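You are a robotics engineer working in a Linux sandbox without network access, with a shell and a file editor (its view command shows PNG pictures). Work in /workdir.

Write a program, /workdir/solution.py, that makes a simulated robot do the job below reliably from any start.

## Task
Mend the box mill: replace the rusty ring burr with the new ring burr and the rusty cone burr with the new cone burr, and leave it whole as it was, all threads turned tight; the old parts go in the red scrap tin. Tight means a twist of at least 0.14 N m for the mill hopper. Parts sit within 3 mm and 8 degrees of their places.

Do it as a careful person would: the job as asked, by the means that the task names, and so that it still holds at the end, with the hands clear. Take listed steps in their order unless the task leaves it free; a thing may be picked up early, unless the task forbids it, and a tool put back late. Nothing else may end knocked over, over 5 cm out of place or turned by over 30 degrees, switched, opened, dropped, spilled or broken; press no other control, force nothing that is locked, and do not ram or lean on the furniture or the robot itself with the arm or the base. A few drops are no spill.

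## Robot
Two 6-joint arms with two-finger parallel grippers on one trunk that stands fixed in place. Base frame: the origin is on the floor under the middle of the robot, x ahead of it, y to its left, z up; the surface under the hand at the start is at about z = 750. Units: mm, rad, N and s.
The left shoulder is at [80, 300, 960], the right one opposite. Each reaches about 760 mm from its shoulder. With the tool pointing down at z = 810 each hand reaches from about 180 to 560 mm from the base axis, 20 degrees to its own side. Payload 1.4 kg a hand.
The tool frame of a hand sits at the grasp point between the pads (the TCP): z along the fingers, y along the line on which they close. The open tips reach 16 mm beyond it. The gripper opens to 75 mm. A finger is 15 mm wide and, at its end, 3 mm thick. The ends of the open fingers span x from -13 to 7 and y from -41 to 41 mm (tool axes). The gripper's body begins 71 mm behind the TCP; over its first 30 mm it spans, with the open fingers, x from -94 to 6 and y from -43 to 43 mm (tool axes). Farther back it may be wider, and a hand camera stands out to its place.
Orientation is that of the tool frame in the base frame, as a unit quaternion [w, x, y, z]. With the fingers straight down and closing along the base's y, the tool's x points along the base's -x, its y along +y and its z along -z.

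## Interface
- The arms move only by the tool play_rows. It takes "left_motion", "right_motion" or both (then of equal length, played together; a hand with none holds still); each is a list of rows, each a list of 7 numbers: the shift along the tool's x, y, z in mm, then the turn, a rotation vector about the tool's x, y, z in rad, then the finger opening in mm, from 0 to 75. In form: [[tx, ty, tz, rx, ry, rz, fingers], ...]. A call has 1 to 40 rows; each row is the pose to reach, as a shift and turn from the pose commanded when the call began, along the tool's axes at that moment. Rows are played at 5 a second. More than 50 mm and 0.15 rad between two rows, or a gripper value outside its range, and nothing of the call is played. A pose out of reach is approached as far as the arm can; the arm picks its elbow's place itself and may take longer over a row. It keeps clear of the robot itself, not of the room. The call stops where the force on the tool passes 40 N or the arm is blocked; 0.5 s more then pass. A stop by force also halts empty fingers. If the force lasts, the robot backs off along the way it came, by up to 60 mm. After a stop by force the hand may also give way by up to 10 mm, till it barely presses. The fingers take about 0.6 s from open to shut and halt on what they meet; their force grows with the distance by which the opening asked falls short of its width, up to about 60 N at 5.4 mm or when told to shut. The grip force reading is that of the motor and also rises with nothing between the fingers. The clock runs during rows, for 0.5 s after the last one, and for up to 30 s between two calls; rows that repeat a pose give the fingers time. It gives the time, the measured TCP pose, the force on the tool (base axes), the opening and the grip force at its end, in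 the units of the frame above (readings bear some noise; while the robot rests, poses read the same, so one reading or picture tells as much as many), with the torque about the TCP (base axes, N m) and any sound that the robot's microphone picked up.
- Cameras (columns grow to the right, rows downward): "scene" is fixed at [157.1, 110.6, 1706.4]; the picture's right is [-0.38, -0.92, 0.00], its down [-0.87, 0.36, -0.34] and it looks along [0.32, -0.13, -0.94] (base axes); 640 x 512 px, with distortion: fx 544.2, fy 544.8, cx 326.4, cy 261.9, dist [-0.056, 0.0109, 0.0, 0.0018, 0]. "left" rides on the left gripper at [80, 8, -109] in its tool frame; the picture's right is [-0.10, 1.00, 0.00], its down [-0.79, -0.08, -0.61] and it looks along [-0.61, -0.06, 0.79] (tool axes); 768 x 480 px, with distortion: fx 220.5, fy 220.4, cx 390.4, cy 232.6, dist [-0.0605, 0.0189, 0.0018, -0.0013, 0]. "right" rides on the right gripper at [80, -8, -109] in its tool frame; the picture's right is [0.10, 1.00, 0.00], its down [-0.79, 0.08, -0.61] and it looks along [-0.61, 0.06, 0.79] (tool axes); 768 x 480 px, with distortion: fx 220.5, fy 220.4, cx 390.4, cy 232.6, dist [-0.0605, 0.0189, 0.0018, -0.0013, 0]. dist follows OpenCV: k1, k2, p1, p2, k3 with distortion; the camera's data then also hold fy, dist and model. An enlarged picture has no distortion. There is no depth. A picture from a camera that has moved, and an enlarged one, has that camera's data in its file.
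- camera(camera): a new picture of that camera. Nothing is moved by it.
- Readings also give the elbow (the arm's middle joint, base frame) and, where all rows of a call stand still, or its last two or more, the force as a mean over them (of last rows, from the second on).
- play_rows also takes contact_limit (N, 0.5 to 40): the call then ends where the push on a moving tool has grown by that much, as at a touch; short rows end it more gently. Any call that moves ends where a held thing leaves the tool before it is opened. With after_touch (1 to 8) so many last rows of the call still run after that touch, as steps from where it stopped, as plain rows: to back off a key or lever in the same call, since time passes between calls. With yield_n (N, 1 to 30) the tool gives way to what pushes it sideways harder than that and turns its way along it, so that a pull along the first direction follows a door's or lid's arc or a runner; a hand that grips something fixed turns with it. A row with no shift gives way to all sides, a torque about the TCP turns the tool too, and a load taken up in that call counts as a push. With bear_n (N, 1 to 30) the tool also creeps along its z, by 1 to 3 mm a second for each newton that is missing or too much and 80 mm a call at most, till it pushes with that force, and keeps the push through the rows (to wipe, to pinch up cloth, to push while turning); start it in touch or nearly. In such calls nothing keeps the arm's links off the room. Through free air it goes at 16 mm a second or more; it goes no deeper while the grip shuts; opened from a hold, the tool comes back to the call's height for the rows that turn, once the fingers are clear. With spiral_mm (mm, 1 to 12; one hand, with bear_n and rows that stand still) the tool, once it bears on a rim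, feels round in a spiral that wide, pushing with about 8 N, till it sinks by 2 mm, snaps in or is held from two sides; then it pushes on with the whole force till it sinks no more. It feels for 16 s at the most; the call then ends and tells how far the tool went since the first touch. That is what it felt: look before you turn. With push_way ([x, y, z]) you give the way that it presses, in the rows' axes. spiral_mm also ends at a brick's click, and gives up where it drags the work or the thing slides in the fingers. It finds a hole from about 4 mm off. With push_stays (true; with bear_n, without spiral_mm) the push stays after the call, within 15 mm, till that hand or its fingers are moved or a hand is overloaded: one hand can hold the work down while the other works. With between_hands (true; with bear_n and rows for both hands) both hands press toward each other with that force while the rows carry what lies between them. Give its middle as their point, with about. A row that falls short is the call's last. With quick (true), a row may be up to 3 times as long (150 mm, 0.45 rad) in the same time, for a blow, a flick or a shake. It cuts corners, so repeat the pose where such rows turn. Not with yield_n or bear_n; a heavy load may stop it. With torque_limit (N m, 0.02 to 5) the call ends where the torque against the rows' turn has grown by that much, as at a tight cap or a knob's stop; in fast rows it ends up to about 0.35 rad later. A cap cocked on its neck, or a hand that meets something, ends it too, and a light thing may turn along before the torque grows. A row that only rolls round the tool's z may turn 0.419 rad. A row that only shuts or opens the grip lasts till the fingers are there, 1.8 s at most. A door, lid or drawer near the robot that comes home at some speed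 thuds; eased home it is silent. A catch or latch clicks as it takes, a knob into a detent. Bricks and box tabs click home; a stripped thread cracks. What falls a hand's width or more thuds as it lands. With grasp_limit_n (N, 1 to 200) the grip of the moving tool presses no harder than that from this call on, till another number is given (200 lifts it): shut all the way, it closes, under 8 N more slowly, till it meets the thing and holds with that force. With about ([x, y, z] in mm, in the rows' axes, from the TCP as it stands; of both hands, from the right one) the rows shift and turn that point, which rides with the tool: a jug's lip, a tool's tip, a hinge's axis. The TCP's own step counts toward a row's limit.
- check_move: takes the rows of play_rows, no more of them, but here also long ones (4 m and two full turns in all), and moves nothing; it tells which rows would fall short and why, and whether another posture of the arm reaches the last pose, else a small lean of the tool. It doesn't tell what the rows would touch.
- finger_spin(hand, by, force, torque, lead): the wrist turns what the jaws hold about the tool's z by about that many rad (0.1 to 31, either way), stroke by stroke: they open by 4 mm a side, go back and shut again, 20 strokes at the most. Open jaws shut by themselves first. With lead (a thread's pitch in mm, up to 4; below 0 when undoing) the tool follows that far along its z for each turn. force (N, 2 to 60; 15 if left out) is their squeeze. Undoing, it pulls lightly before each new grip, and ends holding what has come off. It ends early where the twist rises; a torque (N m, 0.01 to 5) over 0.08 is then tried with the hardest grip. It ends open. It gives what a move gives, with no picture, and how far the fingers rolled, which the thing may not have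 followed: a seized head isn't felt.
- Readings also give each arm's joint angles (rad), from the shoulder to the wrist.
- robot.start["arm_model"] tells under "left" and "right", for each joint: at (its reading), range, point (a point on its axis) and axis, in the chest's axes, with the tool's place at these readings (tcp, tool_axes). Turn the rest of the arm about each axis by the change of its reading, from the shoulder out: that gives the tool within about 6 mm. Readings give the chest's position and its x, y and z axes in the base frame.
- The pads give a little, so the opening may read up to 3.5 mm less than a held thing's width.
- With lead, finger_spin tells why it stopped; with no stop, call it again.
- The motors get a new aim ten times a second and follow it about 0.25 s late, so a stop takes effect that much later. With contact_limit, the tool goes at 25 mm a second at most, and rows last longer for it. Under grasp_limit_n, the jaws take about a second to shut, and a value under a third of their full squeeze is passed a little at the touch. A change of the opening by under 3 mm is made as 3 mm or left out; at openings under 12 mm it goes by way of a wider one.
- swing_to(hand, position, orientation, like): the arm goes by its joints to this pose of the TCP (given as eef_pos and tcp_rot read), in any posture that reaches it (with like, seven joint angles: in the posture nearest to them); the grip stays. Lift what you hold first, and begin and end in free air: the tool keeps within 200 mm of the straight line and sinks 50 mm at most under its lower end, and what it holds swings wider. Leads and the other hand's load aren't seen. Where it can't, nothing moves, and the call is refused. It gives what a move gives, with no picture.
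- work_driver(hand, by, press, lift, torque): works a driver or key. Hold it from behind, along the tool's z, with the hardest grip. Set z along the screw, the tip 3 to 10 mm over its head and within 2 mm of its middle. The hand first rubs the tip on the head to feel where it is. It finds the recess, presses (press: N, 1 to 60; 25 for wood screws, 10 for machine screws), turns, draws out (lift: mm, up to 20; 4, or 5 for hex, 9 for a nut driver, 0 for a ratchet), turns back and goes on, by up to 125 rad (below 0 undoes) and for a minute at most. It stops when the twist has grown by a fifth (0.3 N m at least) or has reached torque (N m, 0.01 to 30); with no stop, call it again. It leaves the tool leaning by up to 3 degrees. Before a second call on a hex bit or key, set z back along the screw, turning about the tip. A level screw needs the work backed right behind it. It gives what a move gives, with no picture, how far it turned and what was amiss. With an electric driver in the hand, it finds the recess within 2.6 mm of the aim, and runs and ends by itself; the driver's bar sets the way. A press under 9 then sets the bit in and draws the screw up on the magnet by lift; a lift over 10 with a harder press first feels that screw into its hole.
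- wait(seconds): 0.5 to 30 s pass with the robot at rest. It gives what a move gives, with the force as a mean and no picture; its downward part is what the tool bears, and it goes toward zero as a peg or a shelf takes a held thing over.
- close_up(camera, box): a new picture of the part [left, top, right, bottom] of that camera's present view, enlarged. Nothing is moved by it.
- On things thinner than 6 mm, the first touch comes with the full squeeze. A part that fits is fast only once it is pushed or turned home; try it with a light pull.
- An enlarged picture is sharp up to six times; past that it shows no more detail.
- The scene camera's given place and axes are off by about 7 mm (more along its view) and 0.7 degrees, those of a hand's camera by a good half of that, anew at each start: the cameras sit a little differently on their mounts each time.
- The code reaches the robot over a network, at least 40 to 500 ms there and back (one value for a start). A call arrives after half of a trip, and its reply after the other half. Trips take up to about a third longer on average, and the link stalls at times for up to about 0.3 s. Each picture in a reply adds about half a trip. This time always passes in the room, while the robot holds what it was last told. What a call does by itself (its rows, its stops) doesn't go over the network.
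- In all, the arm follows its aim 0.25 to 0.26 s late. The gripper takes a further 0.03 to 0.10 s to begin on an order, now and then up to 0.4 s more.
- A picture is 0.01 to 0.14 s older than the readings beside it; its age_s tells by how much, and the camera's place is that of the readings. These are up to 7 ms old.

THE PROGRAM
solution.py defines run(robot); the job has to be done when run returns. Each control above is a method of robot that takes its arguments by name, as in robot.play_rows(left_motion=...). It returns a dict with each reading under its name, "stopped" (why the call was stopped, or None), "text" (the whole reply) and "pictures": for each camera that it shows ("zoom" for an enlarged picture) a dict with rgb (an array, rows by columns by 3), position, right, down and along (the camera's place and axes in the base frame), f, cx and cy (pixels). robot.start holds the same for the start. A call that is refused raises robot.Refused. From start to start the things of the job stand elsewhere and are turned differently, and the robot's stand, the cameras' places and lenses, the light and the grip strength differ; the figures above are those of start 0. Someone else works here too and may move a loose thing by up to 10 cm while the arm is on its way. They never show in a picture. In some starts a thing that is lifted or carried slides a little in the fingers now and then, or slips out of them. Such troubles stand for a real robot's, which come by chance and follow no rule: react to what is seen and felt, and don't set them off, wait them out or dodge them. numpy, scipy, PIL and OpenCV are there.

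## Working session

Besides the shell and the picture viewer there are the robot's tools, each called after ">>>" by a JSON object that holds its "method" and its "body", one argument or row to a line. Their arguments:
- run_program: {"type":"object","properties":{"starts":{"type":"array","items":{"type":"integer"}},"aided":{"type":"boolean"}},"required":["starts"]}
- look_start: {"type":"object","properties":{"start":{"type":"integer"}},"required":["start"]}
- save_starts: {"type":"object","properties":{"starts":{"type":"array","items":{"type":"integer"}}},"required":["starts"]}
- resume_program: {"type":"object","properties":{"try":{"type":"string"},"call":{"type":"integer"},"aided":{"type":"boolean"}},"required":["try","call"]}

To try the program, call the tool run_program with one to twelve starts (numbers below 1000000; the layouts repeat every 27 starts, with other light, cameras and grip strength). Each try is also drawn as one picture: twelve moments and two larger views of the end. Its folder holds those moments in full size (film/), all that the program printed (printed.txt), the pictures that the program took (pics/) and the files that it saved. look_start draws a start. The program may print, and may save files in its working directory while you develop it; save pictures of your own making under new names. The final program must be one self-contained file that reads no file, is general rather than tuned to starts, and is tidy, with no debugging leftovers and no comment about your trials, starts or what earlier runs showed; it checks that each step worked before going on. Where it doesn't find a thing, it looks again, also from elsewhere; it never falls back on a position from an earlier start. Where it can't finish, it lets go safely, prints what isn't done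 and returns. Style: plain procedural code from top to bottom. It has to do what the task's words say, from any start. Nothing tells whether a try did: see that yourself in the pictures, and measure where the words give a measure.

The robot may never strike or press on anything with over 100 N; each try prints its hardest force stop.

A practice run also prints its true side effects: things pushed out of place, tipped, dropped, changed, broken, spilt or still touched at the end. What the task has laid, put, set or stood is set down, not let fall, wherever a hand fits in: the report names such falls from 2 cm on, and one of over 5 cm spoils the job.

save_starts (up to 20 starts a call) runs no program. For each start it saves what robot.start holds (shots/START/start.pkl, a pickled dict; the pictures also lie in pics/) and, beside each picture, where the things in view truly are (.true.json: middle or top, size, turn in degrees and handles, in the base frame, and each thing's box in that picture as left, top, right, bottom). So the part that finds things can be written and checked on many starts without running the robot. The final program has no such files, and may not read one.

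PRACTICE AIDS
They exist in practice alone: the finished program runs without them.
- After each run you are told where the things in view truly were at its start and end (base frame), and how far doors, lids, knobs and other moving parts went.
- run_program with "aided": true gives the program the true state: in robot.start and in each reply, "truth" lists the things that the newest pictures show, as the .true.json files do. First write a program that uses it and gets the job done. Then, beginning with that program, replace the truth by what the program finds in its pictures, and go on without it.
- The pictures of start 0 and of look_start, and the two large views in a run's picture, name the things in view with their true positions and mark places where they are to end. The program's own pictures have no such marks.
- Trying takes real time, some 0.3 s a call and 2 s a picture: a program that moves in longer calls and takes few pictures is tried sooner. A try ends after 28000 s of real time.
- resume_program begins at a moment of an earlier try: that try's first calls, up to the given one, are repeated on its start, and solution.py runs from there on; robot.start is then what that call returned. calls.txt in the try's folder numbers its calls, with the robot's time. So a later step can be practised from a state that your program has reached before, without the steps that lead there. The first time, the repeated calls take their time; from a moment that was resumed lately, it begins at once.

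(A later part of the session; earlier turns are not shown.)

>>> {"method": "run_program", "body": {
  "starts": [197,214,222,223,224,225,226,227,228,229,230,231]
}}

```text
start 197: the program ran to its end; ended at 328 s after 165 calls; force stops 0; side effects: none; picture: runs/047_start197/film.png
truly, at the start (base frame, mm): box mill middle [479.0, -53.0, 826.0], turned -128.0 degrees; new ring burr middle [385.0, -405.0, 770.0], turned -141.0 degrees; new cone burr middle [284.0, -429.0, 783.0], turned -98.0 degrees; mill hopper middle [479.0, -53.0, 860.0], turned -128.0 degrees; mill crank middle [458.0, -80.0, 906.0], turned -128.0 degrees; rusty ring burr middle [479.0, -53.0, 845.0], turned -128.0 degrees; rusty cone burr middle [479.0, -53.0, 852.0], turned -128.0 degrees; red scrap tin top [542.0, -258.0, 754.0], turned 6.0 degrees; spares board middle [310.0, -380.0, 758.0], turned -135.0 degrees; red scrap tin middle [542.0, -258.0, 764.0], turned 6.0 degrees; box mill leaflet middle [679.0, -466.0, 883.0], turned -135.0 degrees
truly, at the end (base frame, mm): box mill middle [479.0, -53.0, 826.0], turned -128.0 degrees; new ring burr middle [297.0, -379.0, 787.0], turned -141.0 degrees; new cone burr middle [284.0, -429.0, 783.0], turned -98.0 degrees; mill hopper middle [479.0, -53.0, 860.0], turned -128.0 degrees; mill crank middle [458.0, -80.0, 906.0], turned -128.0 degrees; rusty ring burr middle [479.0, -53.0, 845.0], turned -128.0 degrees; rusty cone burr middle [479.0, -53.0, 852.0], turned -128.0 degrees; red scrap tin top [542.0, -258.0, 754.0], turned 6.0 degrees; spares board middle [310.0, -380.0, 758.0], turned -135.0 degrees; red scrap tin middle [542.0, -258.0, 764.0], turned 6.0 degrees; box mill leaflet middle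 [679.0, -466.0, 883.0], turned -135.0 degrees
Trouble: the new ring slipped from the fingers
Trouble: the new ring lies otherwise than it seemed
Trouble: the new ring slipped from the fingers
Trouble: the right arm finds no clear way
Trouble: the right arm finds no clear way
Trouble: the right arm finds no clear way
Trouble: the right arm finds no clear way
Trouble: the right arm finds no clear way
Not done: set the new ring burr ready; set the new cone burr ready; take the crank off; take the hopper off; put the rusty cone burr in the tin; put the rusty ring burr in the tin; fit the new ring burr; fit the new cone burr; screw the hopper on tight; push the crank on
Trouble: the right arm finds no clear way
Trouble: the right arm finds no clear way
Trouble: the right arm finds no clear way
Trouble: the right arm finds no clear way
Trouble: the right arm finds no clear way
Trouble: the right arm finds no clear way
Trouble: the right arm finds no clear way
Trouble: the right arm finds no clear way

start 214: the program ran to its end; ended at 682 s after 411 calls; force stops 0; side effects: none; picture: runs/047_start214/film.png
truly, at the start (base frame, mm): box mill middle [450.0, 246.0, 826.0], turned -109.0 degrees; new ring burr middle [455.0, -212.0, 776.0], turned -10.0 degrees; new cone burr middle [457.0, -302.0, 783.0], turned -9.0 degrees; mill hopper middle [450.0, 246.0, 860.0], turned -109.0 degrees; mill crank middle [438.0, 214.0, 906.0], turned -109.0 degrees; rusty ring burr middle [450.0, 246.0, 845.0], turned -109.0 degrees; rusty cone burr middle [450.0, 246.0, 852.0], turned -109.0 degrees; red scrap tin top [404.0, -26.0, 754.0], turned 34.0 degrees; spares board middle [438.0, -250.0, 758.0], turned -90.0 degrees; red scrap tin middle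 [404.0, -26.0, 764.0], turned 34.0 degrees; shallow washing basket middle [360.0, 640.0, 772.0], turned 0.0 degrees; blue gym shorts middle [370.0, 648.0, 785.0], its own corners (two of the hem, then the upper outer ends) [[401.0, 691.0, 755.0], [303.0, 671.0, 755.0], [304.0, 709.0, 774.0], [380.0, 758.0, 756.0]], the middle of its top edge [284.0, 646.0, 807.0], 21% lying open; box mill leaflet middle [760.0, -50.0, 883.0], turned -90.0 degrees
truly, at the end (base frame, mm): box mill middle [449.0, 247.0, 826.0], turned -110.0 degrees; new ring burr middle [450.0, 246.0, 845.0], turned 129.0 degrees; new cone burr middle [450.0, 247.0, 852.0], turned 147.0 degrees; mill hopper middle [449.0, 247.0, 860.0], turned -77.0 degrees; mill crank middle [438.0, 214.0, 906.0], turned -110.0 degrees; rusty ring burr middle [432.0, -25.0, 764.0], turned -141.0 degrees; rusty cone burr middle [393.0, -26.0, 771.0], turned -150.0 degrees; red scrap tin top [404.0, -26.0, 754.0], turned 34.0 degrees; blue gym shorts middle [370.0, 648.0, 785.0], its own corners (two of the hem, then the upper outer ends) [[401.0, 691.0, 755.0], [303.0, 671.0, 755.0], [304.0, 709.0, 774.0], [380.0, 758.0, 756.0]], the middle of its top edge [284.0, 646.0, 807.0], 21% lying open; shallow washing basket middle [360.0, 640.0, 772.0], turned 0.0 degrees; spares board middle [438.0, -250.0, 758.0], turned -90.0 degrees
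The mill is mended and the old burrs are in the tin.

start 222: the program ran to its end; ended at 704 s after 431 calls; force stops 0; side effects: none; picture: runs/047_start222/film.png
truly, at the start (base frame, mm): box mill middle [456.0, 351.0, 826.0], turned -76.0 degrees; new ring burr middle [447.0, -158.0, 776.0], turned -126.0 degrees; new cone burr middle [566.0, -107.0, 759.0], turned 107.0 degrees; mill hopper middle [456.0, 351.0, 860.0], turned -76.0 degrees; mill crank middle [465.0, 317.0, 906.0], turned -76.0 degrees; rusty ring burr middle [456.0, 351.0, 845.0], turned -76.0 degrees; rusty cone burr middle [456.0, 351.0, 852.0], turned -76.0 degrees; red scrap tin top [482.0, 36.0, 754.0], turned 113.0 degrees; spares board middle [488.0, -150.0, 758.0], turned -90.0 degrees; shallow washing basket middle [410.0, 740.0, 772.0], turned 0.0 degrees; blue gym shorts middle [420.0, 748.0, 785.0], its own corners (two of the hem, then the upper outer ends) [[451.0, 791.0, 755.0], [353.0, 771.0, 755.0], [354.0, 809.0, 774.0], [430.0, 858.0, 756.0]], the middle of its top edge [334.0, 746.0, 807.0], 21% lying open; red scrap tin middle [482.0, 36.0, 764.0], turned 113.0 degrees
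truly, at the end (base frame, mm): box mill middle [456.0, 351.0, 826.0], turned -76.0 degrees; new ring burr middle [456.0, 352.0, 845.0], turned -13.0 degrees; new cone burr middle [457.0, 351.0, 852.0], turned 61.0 degrees; mill hopper middle [456.0, 351.0, 860.0], turned -33.0 degrees; mill crank middle [465.0, 318.0, 906.0], turned -76.0 degrees; rusty ring burr middle [498.0, 3.0, 764.0], turned -129.0 degrees; rusty cone burr middle [472.0, 38.0, 771.0], turned -118.0 degrees; red scrap tin top [482.0, 36.0, 754.0], turned 113.0 degrees; blue gym shorts middle [420.0, 748.0, 785.0], its own corners (two of the hem, then the upper outer ends) [[451.0, 791.0, 755.0], [353.0, 771.0, 755.0], [354.0, 809.0, 774.0], [430.0, 858.0, 756.0]], the middle of its top edge [334.0, 746.0, 807.0], 21% lying open; shallow washing basket middle [410.0, 740.0, 772.0], turned 0.0 degrees; spares board middle [488.0, -150.0, 758.0], turned -90.0 degrees
The mill is mended and the old burrs are in the tin.

start 223: the program ran to its end; ended at 707 s after 352 calls; force stops 0; side effects: none; picture: runs/047_start223/film.png
truly, at the start (base frame, mm): box mill middle [443.0, 236.0, 826.0], turned -76.0 degrees; new ring burr middle [472.0, -187.0, 776.0], turned -5.0 degrees; new cone burr middle [452.0, -133.0, 783.0], turned -4.0 degrees; mill hopper middle [443.0, 236.0, 860.0], turned -76.0 degrees; mill crank middle [452.0, 203.0, 906.0], turned -76.0 degrees; rusty ring burr middle [443.0, 236.0, 845.0], turned -76.0 degrees; rusty cone burr middle [443.0, 236.0, 852.0], turned -76.0 degrees; red scrap tin top [456.0, -26.0, 754.0], turned 165.0 degrees; spares board middle [488.0, -200.0, 758.0], turned -90.0 degrees; red scrap tin middle [456.0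, -26.0, 764.0], turned 165.0 degrees; shallow washing basket middle [410.0, 690.0, 772.0], turned 0.0 degrees; blue gym shorts middle [420.0, 698.0, 785.0], its own corners (two of the hem, then the upper outer ends) [[451.0, 741.0, 755.0], [353.0, 721.0, 755.0], [354.0, 759.0, 774.0], [430.0, 808.0, 756.0]], the middle of its top edge [334.0, 696.0, 807.0], 21% lying open
truly, at the end (base frame, mm): box mill middle [443.0, 237.0, 826.0], turned -77.0 degrees; new ring burr middle [443.0, 236.0, 845.0], turned 108.0 degrees; new cone burr middle [443.0, 236.0, 852.0], turned 57.0 degrees; mill hopper middle [443.0, 237.0, 860.0], turned -53.0 degrees; mill crank middle [450.0, 203.0, 906.0], turned -77.0 degrees; rusty ring burr middle [489.0, -36.0, 764.0], turned -100.0 degrees; rusty cone burr middle [438.0, -22.0, 771.0], turned -119.0 degrees; red scrap tin top [456.0, -26.0, 754.0], turned 165.0 degrees; blue gym shorts middle [420.0, 698.0, 785.0], its own corners (two of the hem, then the upper outer ends) [[451.0, 741.0, 755.0], [353.0, 721.0, 755.0], [354.0, 759.0, 774.0], [430.0, 808.0, 756.0]], the middle of its top edge [334.0, 696.0, 807.0], 21% lying open; shallow washing basket middle [410.0, 690.0, 772.0], turned 0.0 degrees; spares board middle [488.0, -200.0, 758.0], turned -90.0 degrees
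The mill is mended and the old burrs are in the tin.

start 224: the program ran to its end; ended at 722 s after 512 calls; force stops 0; side effects: none; picture: runs/047_start224/film.png
truly, at the start (base frame, mm): box mill middle [479.0, -53.0, 826.0], turned -128.0 degrees; new ring burr middle [385.0, -405.0, 770.0], turned -141.0 degrees; new cone burr middle [284.0, -429.0, 783.0], turned -98.0 degrees; mill hopper middle [479.0, -53.0, 860.0], turned -128.0 degrees; mill crank middle [458.0, -80.0, 906.0], turned -128.0 degrees; rusty ring burr middle [479.0, -53.0, 845.0], turned -128.0 degrees; rusty cone burr middle [479.0, -53.0, 852.0], turned -128.0 degrees; red scrap tin top [542.0, -258.0, 754.0], turned 6.0 degrees; spares board middle [310.0, -380.0, 758.0], turned -135.0 degrees; red scrap tin middle [542.0, -258.0, 764.0], turned 6.0 degrees; box mill leaflet middle [679.0, -466.0, 883.0], turned -135.0 degrees
truly, at the end (base frame, mm): box mill middle [479.0, -54.0, 826.0], turned -129.0 degrees; new ring burr middle [479.0, -54.0, 845.0], turned -66.0 degrees; new cone burr middle [480.0, -54.0, 852.0], turned -142.0 degrees; mill hopper middle [479.0, -54.0, 860.0], turned -60.0 degrees; mill crank middle [458.0, -81.0, 906.0], turned -129.0 degrees; rusty ring burr middle [501.0, -262.0, 764.0], turned -160.0 degrees; rusty cone burr middle [545.0, -257.0, 771.0], turned -150.0 degrees; red scrap tin top [542.0, -258.0, 754.0], turned 6.0 degrees; spares board middle [310.0, -380.0, 758.0], turned -135.0 degrees; red scrap tin middle [542.0, -258.0, 764.0], turned 6.0 degrees; box mill leaflet middle [679.0, -466.0, 883.0], turned -135.0 degrees
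truly, parts that move: green mailer right front ear turns from 90 (shut) to 0 (open) degrees: -0 at the start, -0 to -0 on the way, -0 at the end; green mailer front wall turns from 90 (shut) to 0 (open) degrees: 0 at the start, 0 to 0 on the way, 0 at the end
The mill is mended and the old burrs are in the tin.

start 225: the program ran to its end; ended at 628 s after 363 calls; force stops 0; side effects: none; picture: runs/047_start225/film.png
truly, at the start (base frame, mm): box mill middle [431.0, 229.0, 826.0], turned -53.0 degrees; new ring burr middle [480.0, -145.0, 776.0], turned 44.0 degrees; new cone burr middle [452.0, -226.0, 783.0], turned -103.0 degrees; mill hopper middle [431.0, 229.0, 860.0], turned -53.0 degrees; mill crank middle [451.0, 201.0, 906.0], turned -53.0 degrees; rusty ring burr middle [431.0, 229.0, 845.0], turned -53.0 degrees; rusty cone burr middle [431.0, 229.0, 852.0], turned -53.0 degrees; red scrap tin top [468.0, 2.0, 754.0], turned 37.0 degrees; spares board middle [438.0, -200.0, 758.0], turned -90.0 degrees; red scrap tin middle [468.0, 2.0, 764.0], turned 37.0 degrees; shallow washing basket middle [360.0, 690.0, 772.0], turned 0.0 degrees; blue gym shorts middle [370.0, 698.0, 785.0], its own corners (two of the hem, then the upper outer ends) [[401.0, 741.0, 755.0], [303.0, 721.0, 755.0], [304.0, 759.0, 774.0], [380.0, 808.0, 756.0]], the middle of its top edge [284.0, 696.0, 807.0], 21% lying open
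truly, at the end (base frame, mm): box mill middle [429.0, 229.0, 826.0], turned -55.0 degrees; new ring burr middle [429.0, 229.0, 845.0], turned -171.0 degrees; new cone burr middle [429.0, 229.0, 852.0], turned 24.0 degrees; mill hopper middle [429.0, 229.0, 860.0], turned -22.0 degrees; mill crank middle [449.0, 201.0, 906.0], turned -55.0 degrees; rusty ring burr middle [482.0, -15.0, 764.0], turned -80.0 degrees; rusty cone burr middle [450.0, 9.0, 771.0], turned -89.0 degrees; red scrap tin top [468.0, 2.0, 754.0], turned 37.0 degrees; blue gym shorts middle [370.0, 698.0, 785.0], its own corners (two of the hem, then the upper outer ends) [[401.0, 741.0, 755.0], [303.0, 721.0, 755.0], [304.0, 759.0, 774.0], [380.0, 808.0, 756.0]], the middle of its top edge [284.0, 696.0, 807.0], 21% lying open; shallow washing basket middle [360.0, 690.0, 772.0], turned 0.0 degrees; spares board middle [438.0, -200.0, 758.0], turned -90.0 degrees
The mill is mended and the old burrs are in the tin.

start 226: the program ran to its end; ended at 695 s after 393 calls; force stops 0; side effects: none; picture: runs/047_start226/film.png
truly, at the start (base frame, mm): box mill middle [487.0, 251.0, 826.0], turned -78.0 degrees; new ring burr middle [484.0, -140.0, 770.0], turned -171.0 degrees; new cone burr middle [505.0, -267.0, 783.0], turned 96.0 degrees; mill hopper middle [487.0, 251.0, 860.0], turned -78.0 degrees; mill crank middle [494.0, 217.0, 906.0], turned -78.0 degrees; rusty cone burr middle [487.0, 251.0, 852.0], turned -78.0 degrees; red scrap tin top [621.0, -3.0, 754.0], turned -97.0 degrees; spares board middle [538.0, -200.0, 758.0], turned -90.0 degrees; red scrap tin middle [621.0, -3.0, 764.0], turned -97.0 degrees; shallow washing basket middle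 [460.0, 690.0, 772.0], turned 0.0 degrees; blue gym shorts middle [470.0, 698.0, 785.0], its own corners (two of the hem, then the upper outer ends) [[501.0, 741.0, 755.0], [403.0, 721.0, 755.0], [404.0, 759.0, 774.0], [480.0, 808.0, 756.0]], the middle of its top edge [384.0, 696.0, 807.0], 21% lying open
truly, at the end (base frame, mm): box mill middle [486.0, 251.0, 826.0], turned -79.0 degrees; new ring burr middle [486.0, 251.0, 845.0], turned -71.0 degrees; new cone burr middle [486.0, 251.0, 852.0], turned -163.0 degrees; mill hopper middle [486.0, 251.0, 860.0], turned -47.0 degrees; mill crank middle [492.0, 217.0, 906.0], turned -80.0 degrees; rusty ring burr middle [648.0, -7.0, 764.0], turned -110.0 degrees; rusty cone burr middle [604.0, 17.0, 771.0], turned -80.0 degrees; red scrap tin top [621.0, -3.0, 754.0], turned -97.0 degrees; blue gym shorts middle [470.0, 698.0, 785.0], its own corners (two of the hem, then the upper outer ends) [[501.0, 741.0, 755.0], [403.0, 721.0, 755.0], [404.0, 759.0, 774.0], [480.0, 808.0, 756.0]], the middle of its top edge [384.0, 696.0, 807.0], 21% lying open; shallow washing basket middle [460.0, 690.0, 772.0], turned 0.0 degrees; spares board middle [538.0, -200.0, 758.0], turned -90.0 degrees
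The mill is mended and the old burrs are in the tin.

start 227: the program ran to its end; ended at 664 s after 429 calls; force stops 0; side effects: none; picture: runs/047_start227/film.png
truly, at the start (base frame, mm): box mill middle [453.0, 400.0, 826.0], turned -135.0 degrees; new ring burr middle [475.0, -180.0, 771.0], turned -71.0 degrees; new cone burr middle [567.0, -42.0, 759.0], turned 76.0 degrees; mill hopper middle [453.0, 400.0, 860.0], turned -135.0 degrees; mill crank middle [428.0, 375.0, 906.0], turned -135.0 degrees; rusty ring burr middle [453.0, 400.0, 845.0], turned -135.0 degrees; rusty cone burr middle [453.0, 400.0, 852.0], turned -135.0 degrees; red scrap tin top [499.0, 91.0, 754.0], turned 172.0 degrees; spares board middle [488.0, -100.0, 758.0], turned -90.0 degrees; shallow washing basket middle [410.0, 790.0, 772.0], turned 0.0 degrees; blue gym shorts middle [420.0, 798.0, 785.0], its own corners (two of the hem, then the upper outer ends) [[451.0, 841.0, 755.0], [353.0, 821.0, 755.0], [354.0, 859.0, 774.0], [430.0, 908.0, 756.0]], the middle of its top edge [334.0, 796.0, 807.0], 21% lying open; red scrap tin middle [499.0, 91.0, 764.0], turned 172.0 degrees
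truly, at the end (base frame, mm): box mill middle [452.0, 400.0, 826.0], turned -136.0 degrees; new ring burr middle [452.0, 400.0, 845.0], turned 8.0 degrees; new cone burr middle [452.0, 401.0, 852.0], turned -90.0 degrees; mill hopper middle [452.0, 400.0, 860.0], turned -100.0 degrees; mill crank middle [427.0, 376.0, 906.0], turned -136.0 degrees; rusty ring burr middle [537.0, 97.0, 764.0], turned -160.0 degrees; rusty cone burr middle [491.0, 91.0, 771.0], turned -169.0 degrees; red scrap tin top [499.0, 91.0, 754.0], turned 172.0 degrees; blue gym shorts middle [420.0, 798.0, 785.0], its own corners (two of the hem, then the upper outer ends) [[451.0, 841.0, 755.0], [353.0, 821.0, 755.0], [354.0, 859.0, 774.0], [430.0, 908.0, 756.0]], the middle of its top edge [334.0, 796.0, 807.0], 21% lying open; shallow washing basket middle [410.0, 790.0, 772.0], turned 0.0 degrees
The mill is mended and the old burrs are in the tin.

start 228: the program ran to its end; ended at 768 s after 450 calls; force stops 0; side effects: none; picture: runs/047_start228/film.png
truly, at the start (base frame, mm): box mill middle [485.0, 191.0, 826.0], turned -68.0 degrees; new ring burr middle [457.0, -222.0, 776.0], turned -42.0 degrees; new cone burr middle [488.0, -285.0, 783.0], turned 0.0 degrees; mill hopper middle [485.0, 191.0, 860.0], turned -68.0 degrees; mill crank middle [498.0, 159.0, 906.0], turned -68.0 degrees; rusty ring burr middle [485.0, 191.0, 845.0], turned -68.0 degrees; rusty cone burr middle [485.0, 191.0, 852.0], turned -68.0 degrees; red scrap tin top [484.0, -16.0, 754.0], turned 36.0 degrees; spares board middle [488.0, -250.0, 758.0], turned -90.0 degrees; red scrap tin middle [484.0, -16.0, 764.0], turned 36.0 degrees; shallow washing basket middle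 [410.0, 640.0, 772.0], turned 0.0 degrees; blue gym shorts middle [420.0, 648.0, 785.0], its own corners (two of the hem, then the upper outer ends) [[451.0, 691.0, 755.0], [353.0, 671.0, 755.0], [354.0, 709.0, 774.0], [430.0, 758.0, 756.0]], the middle of its top edge [334.0, 646.0, 807.0], 21% lying open
truly, at the end (base frame, mm): box mill middle [484.0, 192.0, 826.0], turned -69.0 degrees; new ring burr middle [484.0, 193.0, 845.0], turned 38.0 degrees; new cone burr middle [484.0, 192.0, 852.0], turned 119.0 degrees; mill hopper middle [484.0, 192.0, 860.0], turned -108.0 degrees; mill crank middle [496.0, 160.0, 906.0], turned -70.0 degrees; rusty ring burr middle [508.0, -26.0, 764.0], turned -80.0 degrees; rusty cone burr middle [468.0, -8.0, 771.0], turned -101.0 degrees; red scrap tin top [484.0, -16.0, 754.0], turned 36.0 degrees; blue gym shorts middle [420.0, 648.0, 785.0], its own corners (two of the hem, then the upper outer ends) [[451.0, 691.0, 755.0], [353.0, 671.0, 755.0], [354.0, 709.0, 774.0], [430.0, 758.0, 756.0]], the middle of its top edge [334.0, 646.0, 807.0], 21% lying open; shallow washing basket middle [410.0, 640.0, 772.0], turned 0.0 degrees; spares board middle [488.0, -250.0, 758.0], turned -90.0 degrees
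Trouble: the new ring is not where it was
Trouble: the new cone is not where it was
The mill is mended and the old burrs are in the tin.

start 229: the program ran to its end; ended at 698 s after 445 calls; force stops 0; side effects: none; picture: runs/047_start229/film.png
truly, at the start (base frame, mm): box mill middle [384.0, 156.0, 826.0], turned -42.0 degrees; new ring burr middle [528.0, -192.0, 776.0], turned 10.0 degrees; new cone burr middle [475.0, -300.0, 759.0], turned 157.0 degrees; mill hopper middle [384.0, 156.0, 860.0], turned -42.0 degrees; mill crank middle [410.0, 133.0, 906.0], turned -42.0 degrees; rusty ring burr middle [384.0, 156.0, 845.0], turned -42.0 degrees; rusty cone burr middle [384.0, 156.0, 852.0], turned -42.0 degrees; red scrap tin top [477.0, -25.0, 754.0], turned -5.0 degrees; spares board middle [488.0, -200.0, 758.0], turned -90.0 degrees; red scrap tin middle [477.0, -25.0, 764.0], turned -5.0 degrees; shallow washing basket middle [410.0, 690.0, 772.0], turned 0.0 degrees; blue gym shorts middle [420.0, 698.0, 785.0], its own corners (two of the hem, then the upper outer ends) [[451.0, 741.0, 755.0], [353.0, 721.0, 755.0], [354.0, 759.0, 774.0], [430.0, 808.0, 756.0]], the middle of its top edge [334.0, 696.0, 807.0], 21% lying open
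truly, at the end (base frame, mm): box mill middle [384.0, 157.0, 826.0], turned -43.0 degrees; new ring burr middle [383.0, 157.0, 845.0], turned 117.0 degrees; new cone burr middle [384.0, 157.0, 852.0], turned 142.0 degrees; mill hopper middle [384.0, 157.0, 860.0], turned 13.0 degrees; mill crank middle [409.0, 133.0, 906.0], turned -44.0 degrees; rusty ring burr middle [494.0, -20.0, 764.0], turned -30.0 degrees; rusty cone burr middle [450.0, -12.0, 771.0], turned -36.0 degrees; red scrap tin top [477.0, -25.0, 754.0], turned -5.0 degrees; blue gym shorts middle [420.0, 698.0, 785.0], its own corners (two of the hem, then the upper outer ends) [[451.0, 741.0, 755.0], [353.0, 721.0, 755.0], [354.0, 759.0, 774.0], [430.0, 808.0, 756.0]], the middle of its top edge [334.0, 696.0, 807.0], 21% lying open; shallow washing basket middle [410.0, 690.0, 772.0], turned 0.0 degrees; spares board middle [488.0, -200.0, 758.0], turned -90.0 degrees
Trouble: the views of the board do not agree
The mill is mended and the old burrs are in the tin.

start 230: the program ran to its end; ended at 678 s after 430 calls; force stops 0; side effects: none; picture: runs/047_start230/film.png
truly, at the start (base frame, mm): box mill middle [512.0, 204.0, 826.0], turned -64.0 degrees; new ring burr middle [529.0, -302.0, 776.0], turned -19.0 degrees; new cone burr middle [407.0, -188.0, 759.0], turned -76.0 degrees; mill hopper middle [512.0, 204.0, 860.0], turned -64.0 degrees; mill crank middle [528.0, 173.0, 906.0], turned -64.0 degrees; rusty ring burr middle [512.0, 204.0, 845.0], turned -64.0 degrees; rusty cone burr middle [512.0, 204.0, 852.0], turned -64.0 degrees; red scrap tin top [561.0, -1.0, 754.0], turned -39.0 degrees; spares board middle [488.0, -250.0, 758.0], turned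 -90.0 degrees; shallow washing basket middle [410.0, 640.0, 772.0], turned 0.0 degrees; blue gym shorts middle [420.0, 648.0, 785.0], its own corners (two of the hem, then the upper outer ends) [[451.0, 691.0, 755.0], [353.0, 671.0, 755.0], [354.0, 709.0, 774.0], [430.0, 758.0, 756.0]], the middle of its top edge [334.0, 646.0, 807.0], 21% lying open; red scrap tin middle [561.0, -1.0, 764.0], turned -39.0 degrees
truly, at the end (base frame, mm): box mill middle [509.0, 198.0, 826.0], turned -69.0 degrees; new ring burr middle [509.0, 199.0, 845.0], turned 81.0 degrees; new cone burr middle [509.0, 199.0, 852.0], turned 31.0 degrees; mill hopper middle [509.0, 198.0, 860.0], turned 8.0 degrees; mill crank middle [521.0, 166.0, 906.0], turned -70.0 degrees; rusty ring burr middle [567.0, -4.0, 764.0], turned -79.0 degrees; rusty cone burr middle [529.0, 25.0, 771.0], turned -87.0 degrees; red scrap tin top [561.0, -1.0, 754.0], turned -39.0 degrees; blue gym shorts middle [420.0, 648.0, 785.0], its own corners (two of the hem, then the upper outer ends) [[451.0, 691.0, 755.0], [353.0, 671.0, 755.0], [354.0, 709.0, 774.0], [430.0, 758.0, 756.0]], the middle of its top edge [334.0, 646.0, 807.0], 21% lying open; shallow washing basket middle [410.0, 640.0, 772.0], turned 0.0 degrees; spares board middle [488.0, -250.0, 758.0], turned -90.0 degrees
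Trouble: the right arm finds no clear way
The mill is mended and the old burrs are in the tin.

start 231: the program ran to its end; ended at 793 s after 433 calls; force stops 0; side effects: none; picture: runs/047_start231/film.png
truly, at the start (base frame, mm): box mill middle [444.0, 193.0, 826.0], turned -92.0 degrees; new ring burr middle [497.0, -218.0, 771.0], turned -112.0 degrees; new cone burr middle [502.0, -45.0, 759.0], turned 19.0 degrees; mill hopper middle [444.0, 193.0, 860.0], turned -92.0 degrees; mill crank middle [442.0, 159.0, 906.0], turned -92.0 degrees; rusty ring burr middle [444.0, 193.0, 845.0], turned -92.0 degrees; rusty cone burr middle [444.0, 193.0, 852.0], turned -92.0 degrees; red scrap tin top [613.0, 92.0, 754.0], turned 50.0 degrees; spares board middle [538.0, -150.0, 758.0], turned -90.0 degrees; red scrap tin middle [613.0, 92.0, 764.0], turned 50.0 degrees
truly, at the end (base frame, mm): box mill middle [443.0, 193.0, 826.0], turned -92.0 degrees; new ring burr middle [443.0, 193.0, 845.0], turned 14.0 degrees; new cone burr middle [443.0, 193.0, 852.0], turned 125.0 degrees; mill hopper middle [443.0, 193.0, 860.0], turned -51.0 degrees; mill crank middle [442.0, 159.0, 906.0], turned -93.0 degrees; rusty ring burr middle [635.0, 94.0, 764.0], turned -70.0 degrees; rusty cone burr middle [592.0, 87.0, 771.0], turned -69.0 degrees; red scrap tin top [613.0, 92.0, 754.0], turned 50.0 degrees; shallow washing basket middle [460.0, 740.0, 772.0], turned 0.0 degrees; spares board middle [538.0, -150.0, 758.0], turned -90.0 degrees
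Trouble: the tin is not where it was
Trouble: the new cone lies otherwise than it seemed
Trouble: the new cone slipped from the fingers
Trouble: the new cone lies otherwise than it seemed
The mill is mended and the old burrs are in the tin.
```

View /workdir/runs/047_start197/film.png

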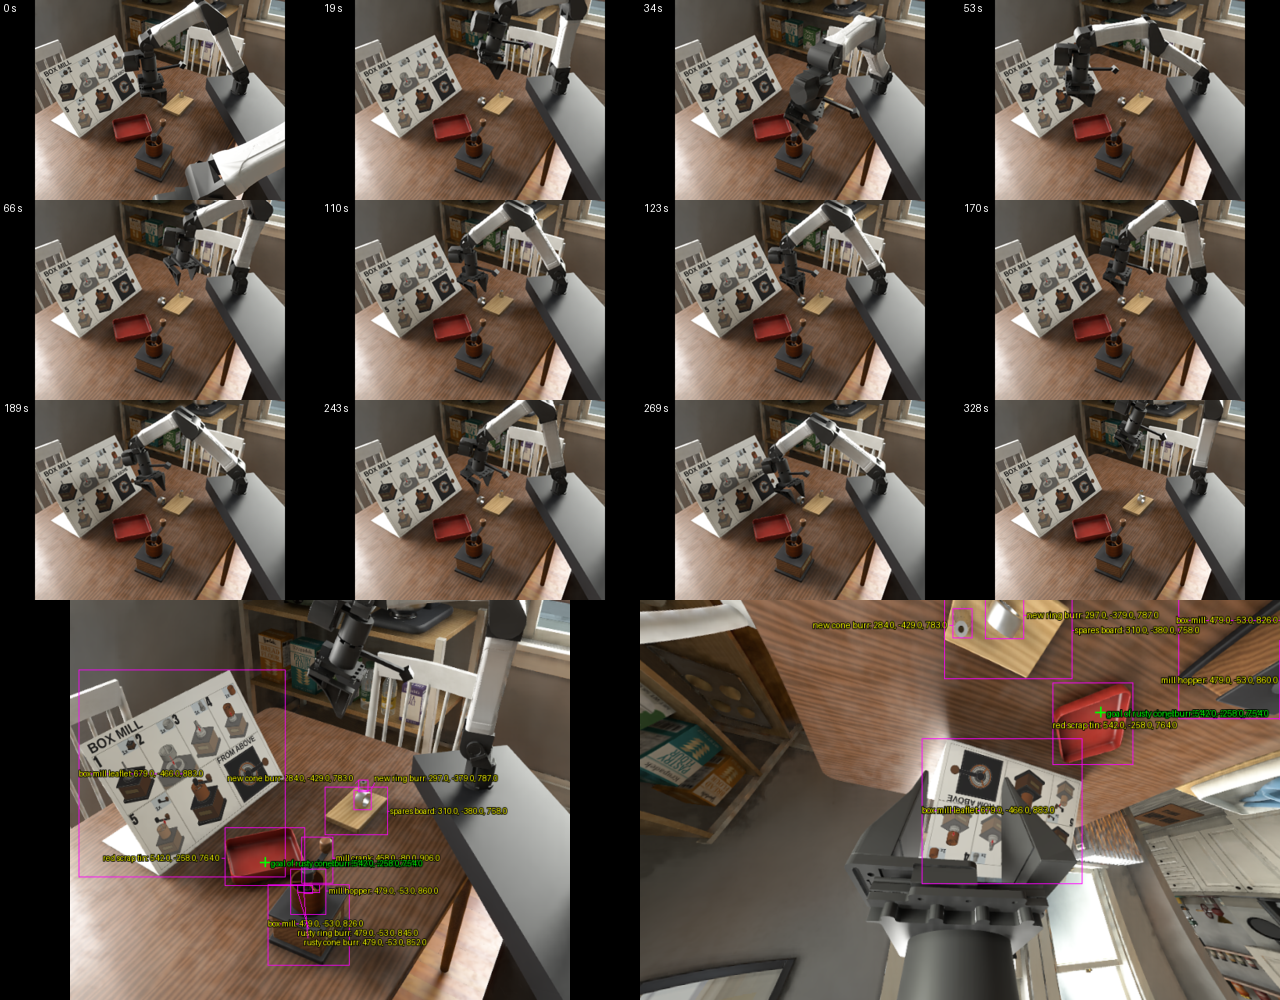

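```bash
cd /workdir; ls runs/047_start197; cat runs/047_start197/calls.txt | cut -c1-220 | tail -120
```

```text
calls.txt
film
film.png
pics
printed.txt
solution.py
46 102.0 s close_up
47 102.4 s close_up
48 109.9 s play_rows
49 110.1 s close_up
50 111.3 s wait
51 111.4 s close_up
52 112.7 s wait
53 112.8 s close_up
54 114.0 s wait
55 115.6 s play_rows
56 116.4 s play_rows
57 117.3 s play_rows
58 118.1 s play_rows
59 119.8 s play_rows
60 121.9 s play_rows
61 123.1 s play_rows
62 124.7 s play_rows
63 127.2 s play_rows
64 127.3 s close_up
65 130.7 s play_rows
66 130.8 s close_up
67 132.1 s wait
68 132.2 s close_up
69 133.4 s wait
70 133.6 s close_up
71 134.8 s wait
72 138.8 s play_rows
73 138.9 s close_up
74 141.8 s play_rows
75 142.0 s close_up
76 169.6 s play_rows
77 169.7 s close_up
78 170.1 s close_up
79 174.6 s play_rows
80 174.7 s close_up
81 175.9 s wait
82 176.1 s close_up
83 177.3 s wait
84 177.5 s close_up
85 178.7 s wait
86 180.4 s play_rows
87 181.2 s play_rows
88 184.6 s play_rows
89 184.7 s close_up
90 185.9 s wait
91 186.0 s close_up
92 187.3 s wait
93 187.4 s close_up
94 188.6 s wait
95 190.5 s play_rows
96 191.4 s play_rows
97 192.2 s play_rows
98 193.9 s play_rows
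99 195.9 s play_rows
100 197.2 s play_rows
101 198.6 s play_rows
102 201.3 s play_rows
103 201.5 s close_up
104 205.0 s play_rows
105 205.1 s close_up
106 206.4 s wait
107 206.5 s close_up
108 207.7 s wait
109 207.8 s close_up
110 209.1 s wait
111 213.1 s play_rows
112 213.2 s close_up
113 216.0 s play_rows
114 216.2 s close_up
115 242.6 s play_rows
116 242.8 s close_up
117 244.0 s wait
118 244.1 s close_up
119 245.3 s wait
120 245.5 s close_up
121 246.7 s wait
122 247.1 s close_up
123 248.3 s wait
124 248.5 s close_up
125 249.7 s wait
126 249.8 s close_up
127 251.0 s wait
128 251.3 s close_up
129 252.5 s wait
130 252.6 s close_up
131 253.8 s wait
132 253.9 s close_up
133 255.2 s wait
134 255.5 s close_up
135 256.7 s wait
136 256.8 s close_up
137 258.1 s wait
138 258.2 s close_up
139 259.4 s wait
140 263.6 s play_rows
141 263.7 s close_up
142 265.0 s wait
143 265.1 s close_up
144 266.3 s wait
145 266.5 s close_up
146 267.7 s wait
147 269.5 s play_rows
148 270.3 s play_rows
149 271.7 s play_rows
150 273.4 s play_rows
151 273.5 s close_up
152 274.7 s wait
153 274.9 s close_up
154 276.1 s wait
155 276.2 s close_up
156 277.4 s wait
157 281.4 s play_rows
158 285.1 s play_rows
159 289.0 s play_rows
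160 292.9 s play_rows
161 317.5 s play_rows
162 321.5 s play_rows
163 322.7 s play_rows
164 324.2 s play_rows
165 327.5 s play_rows
```

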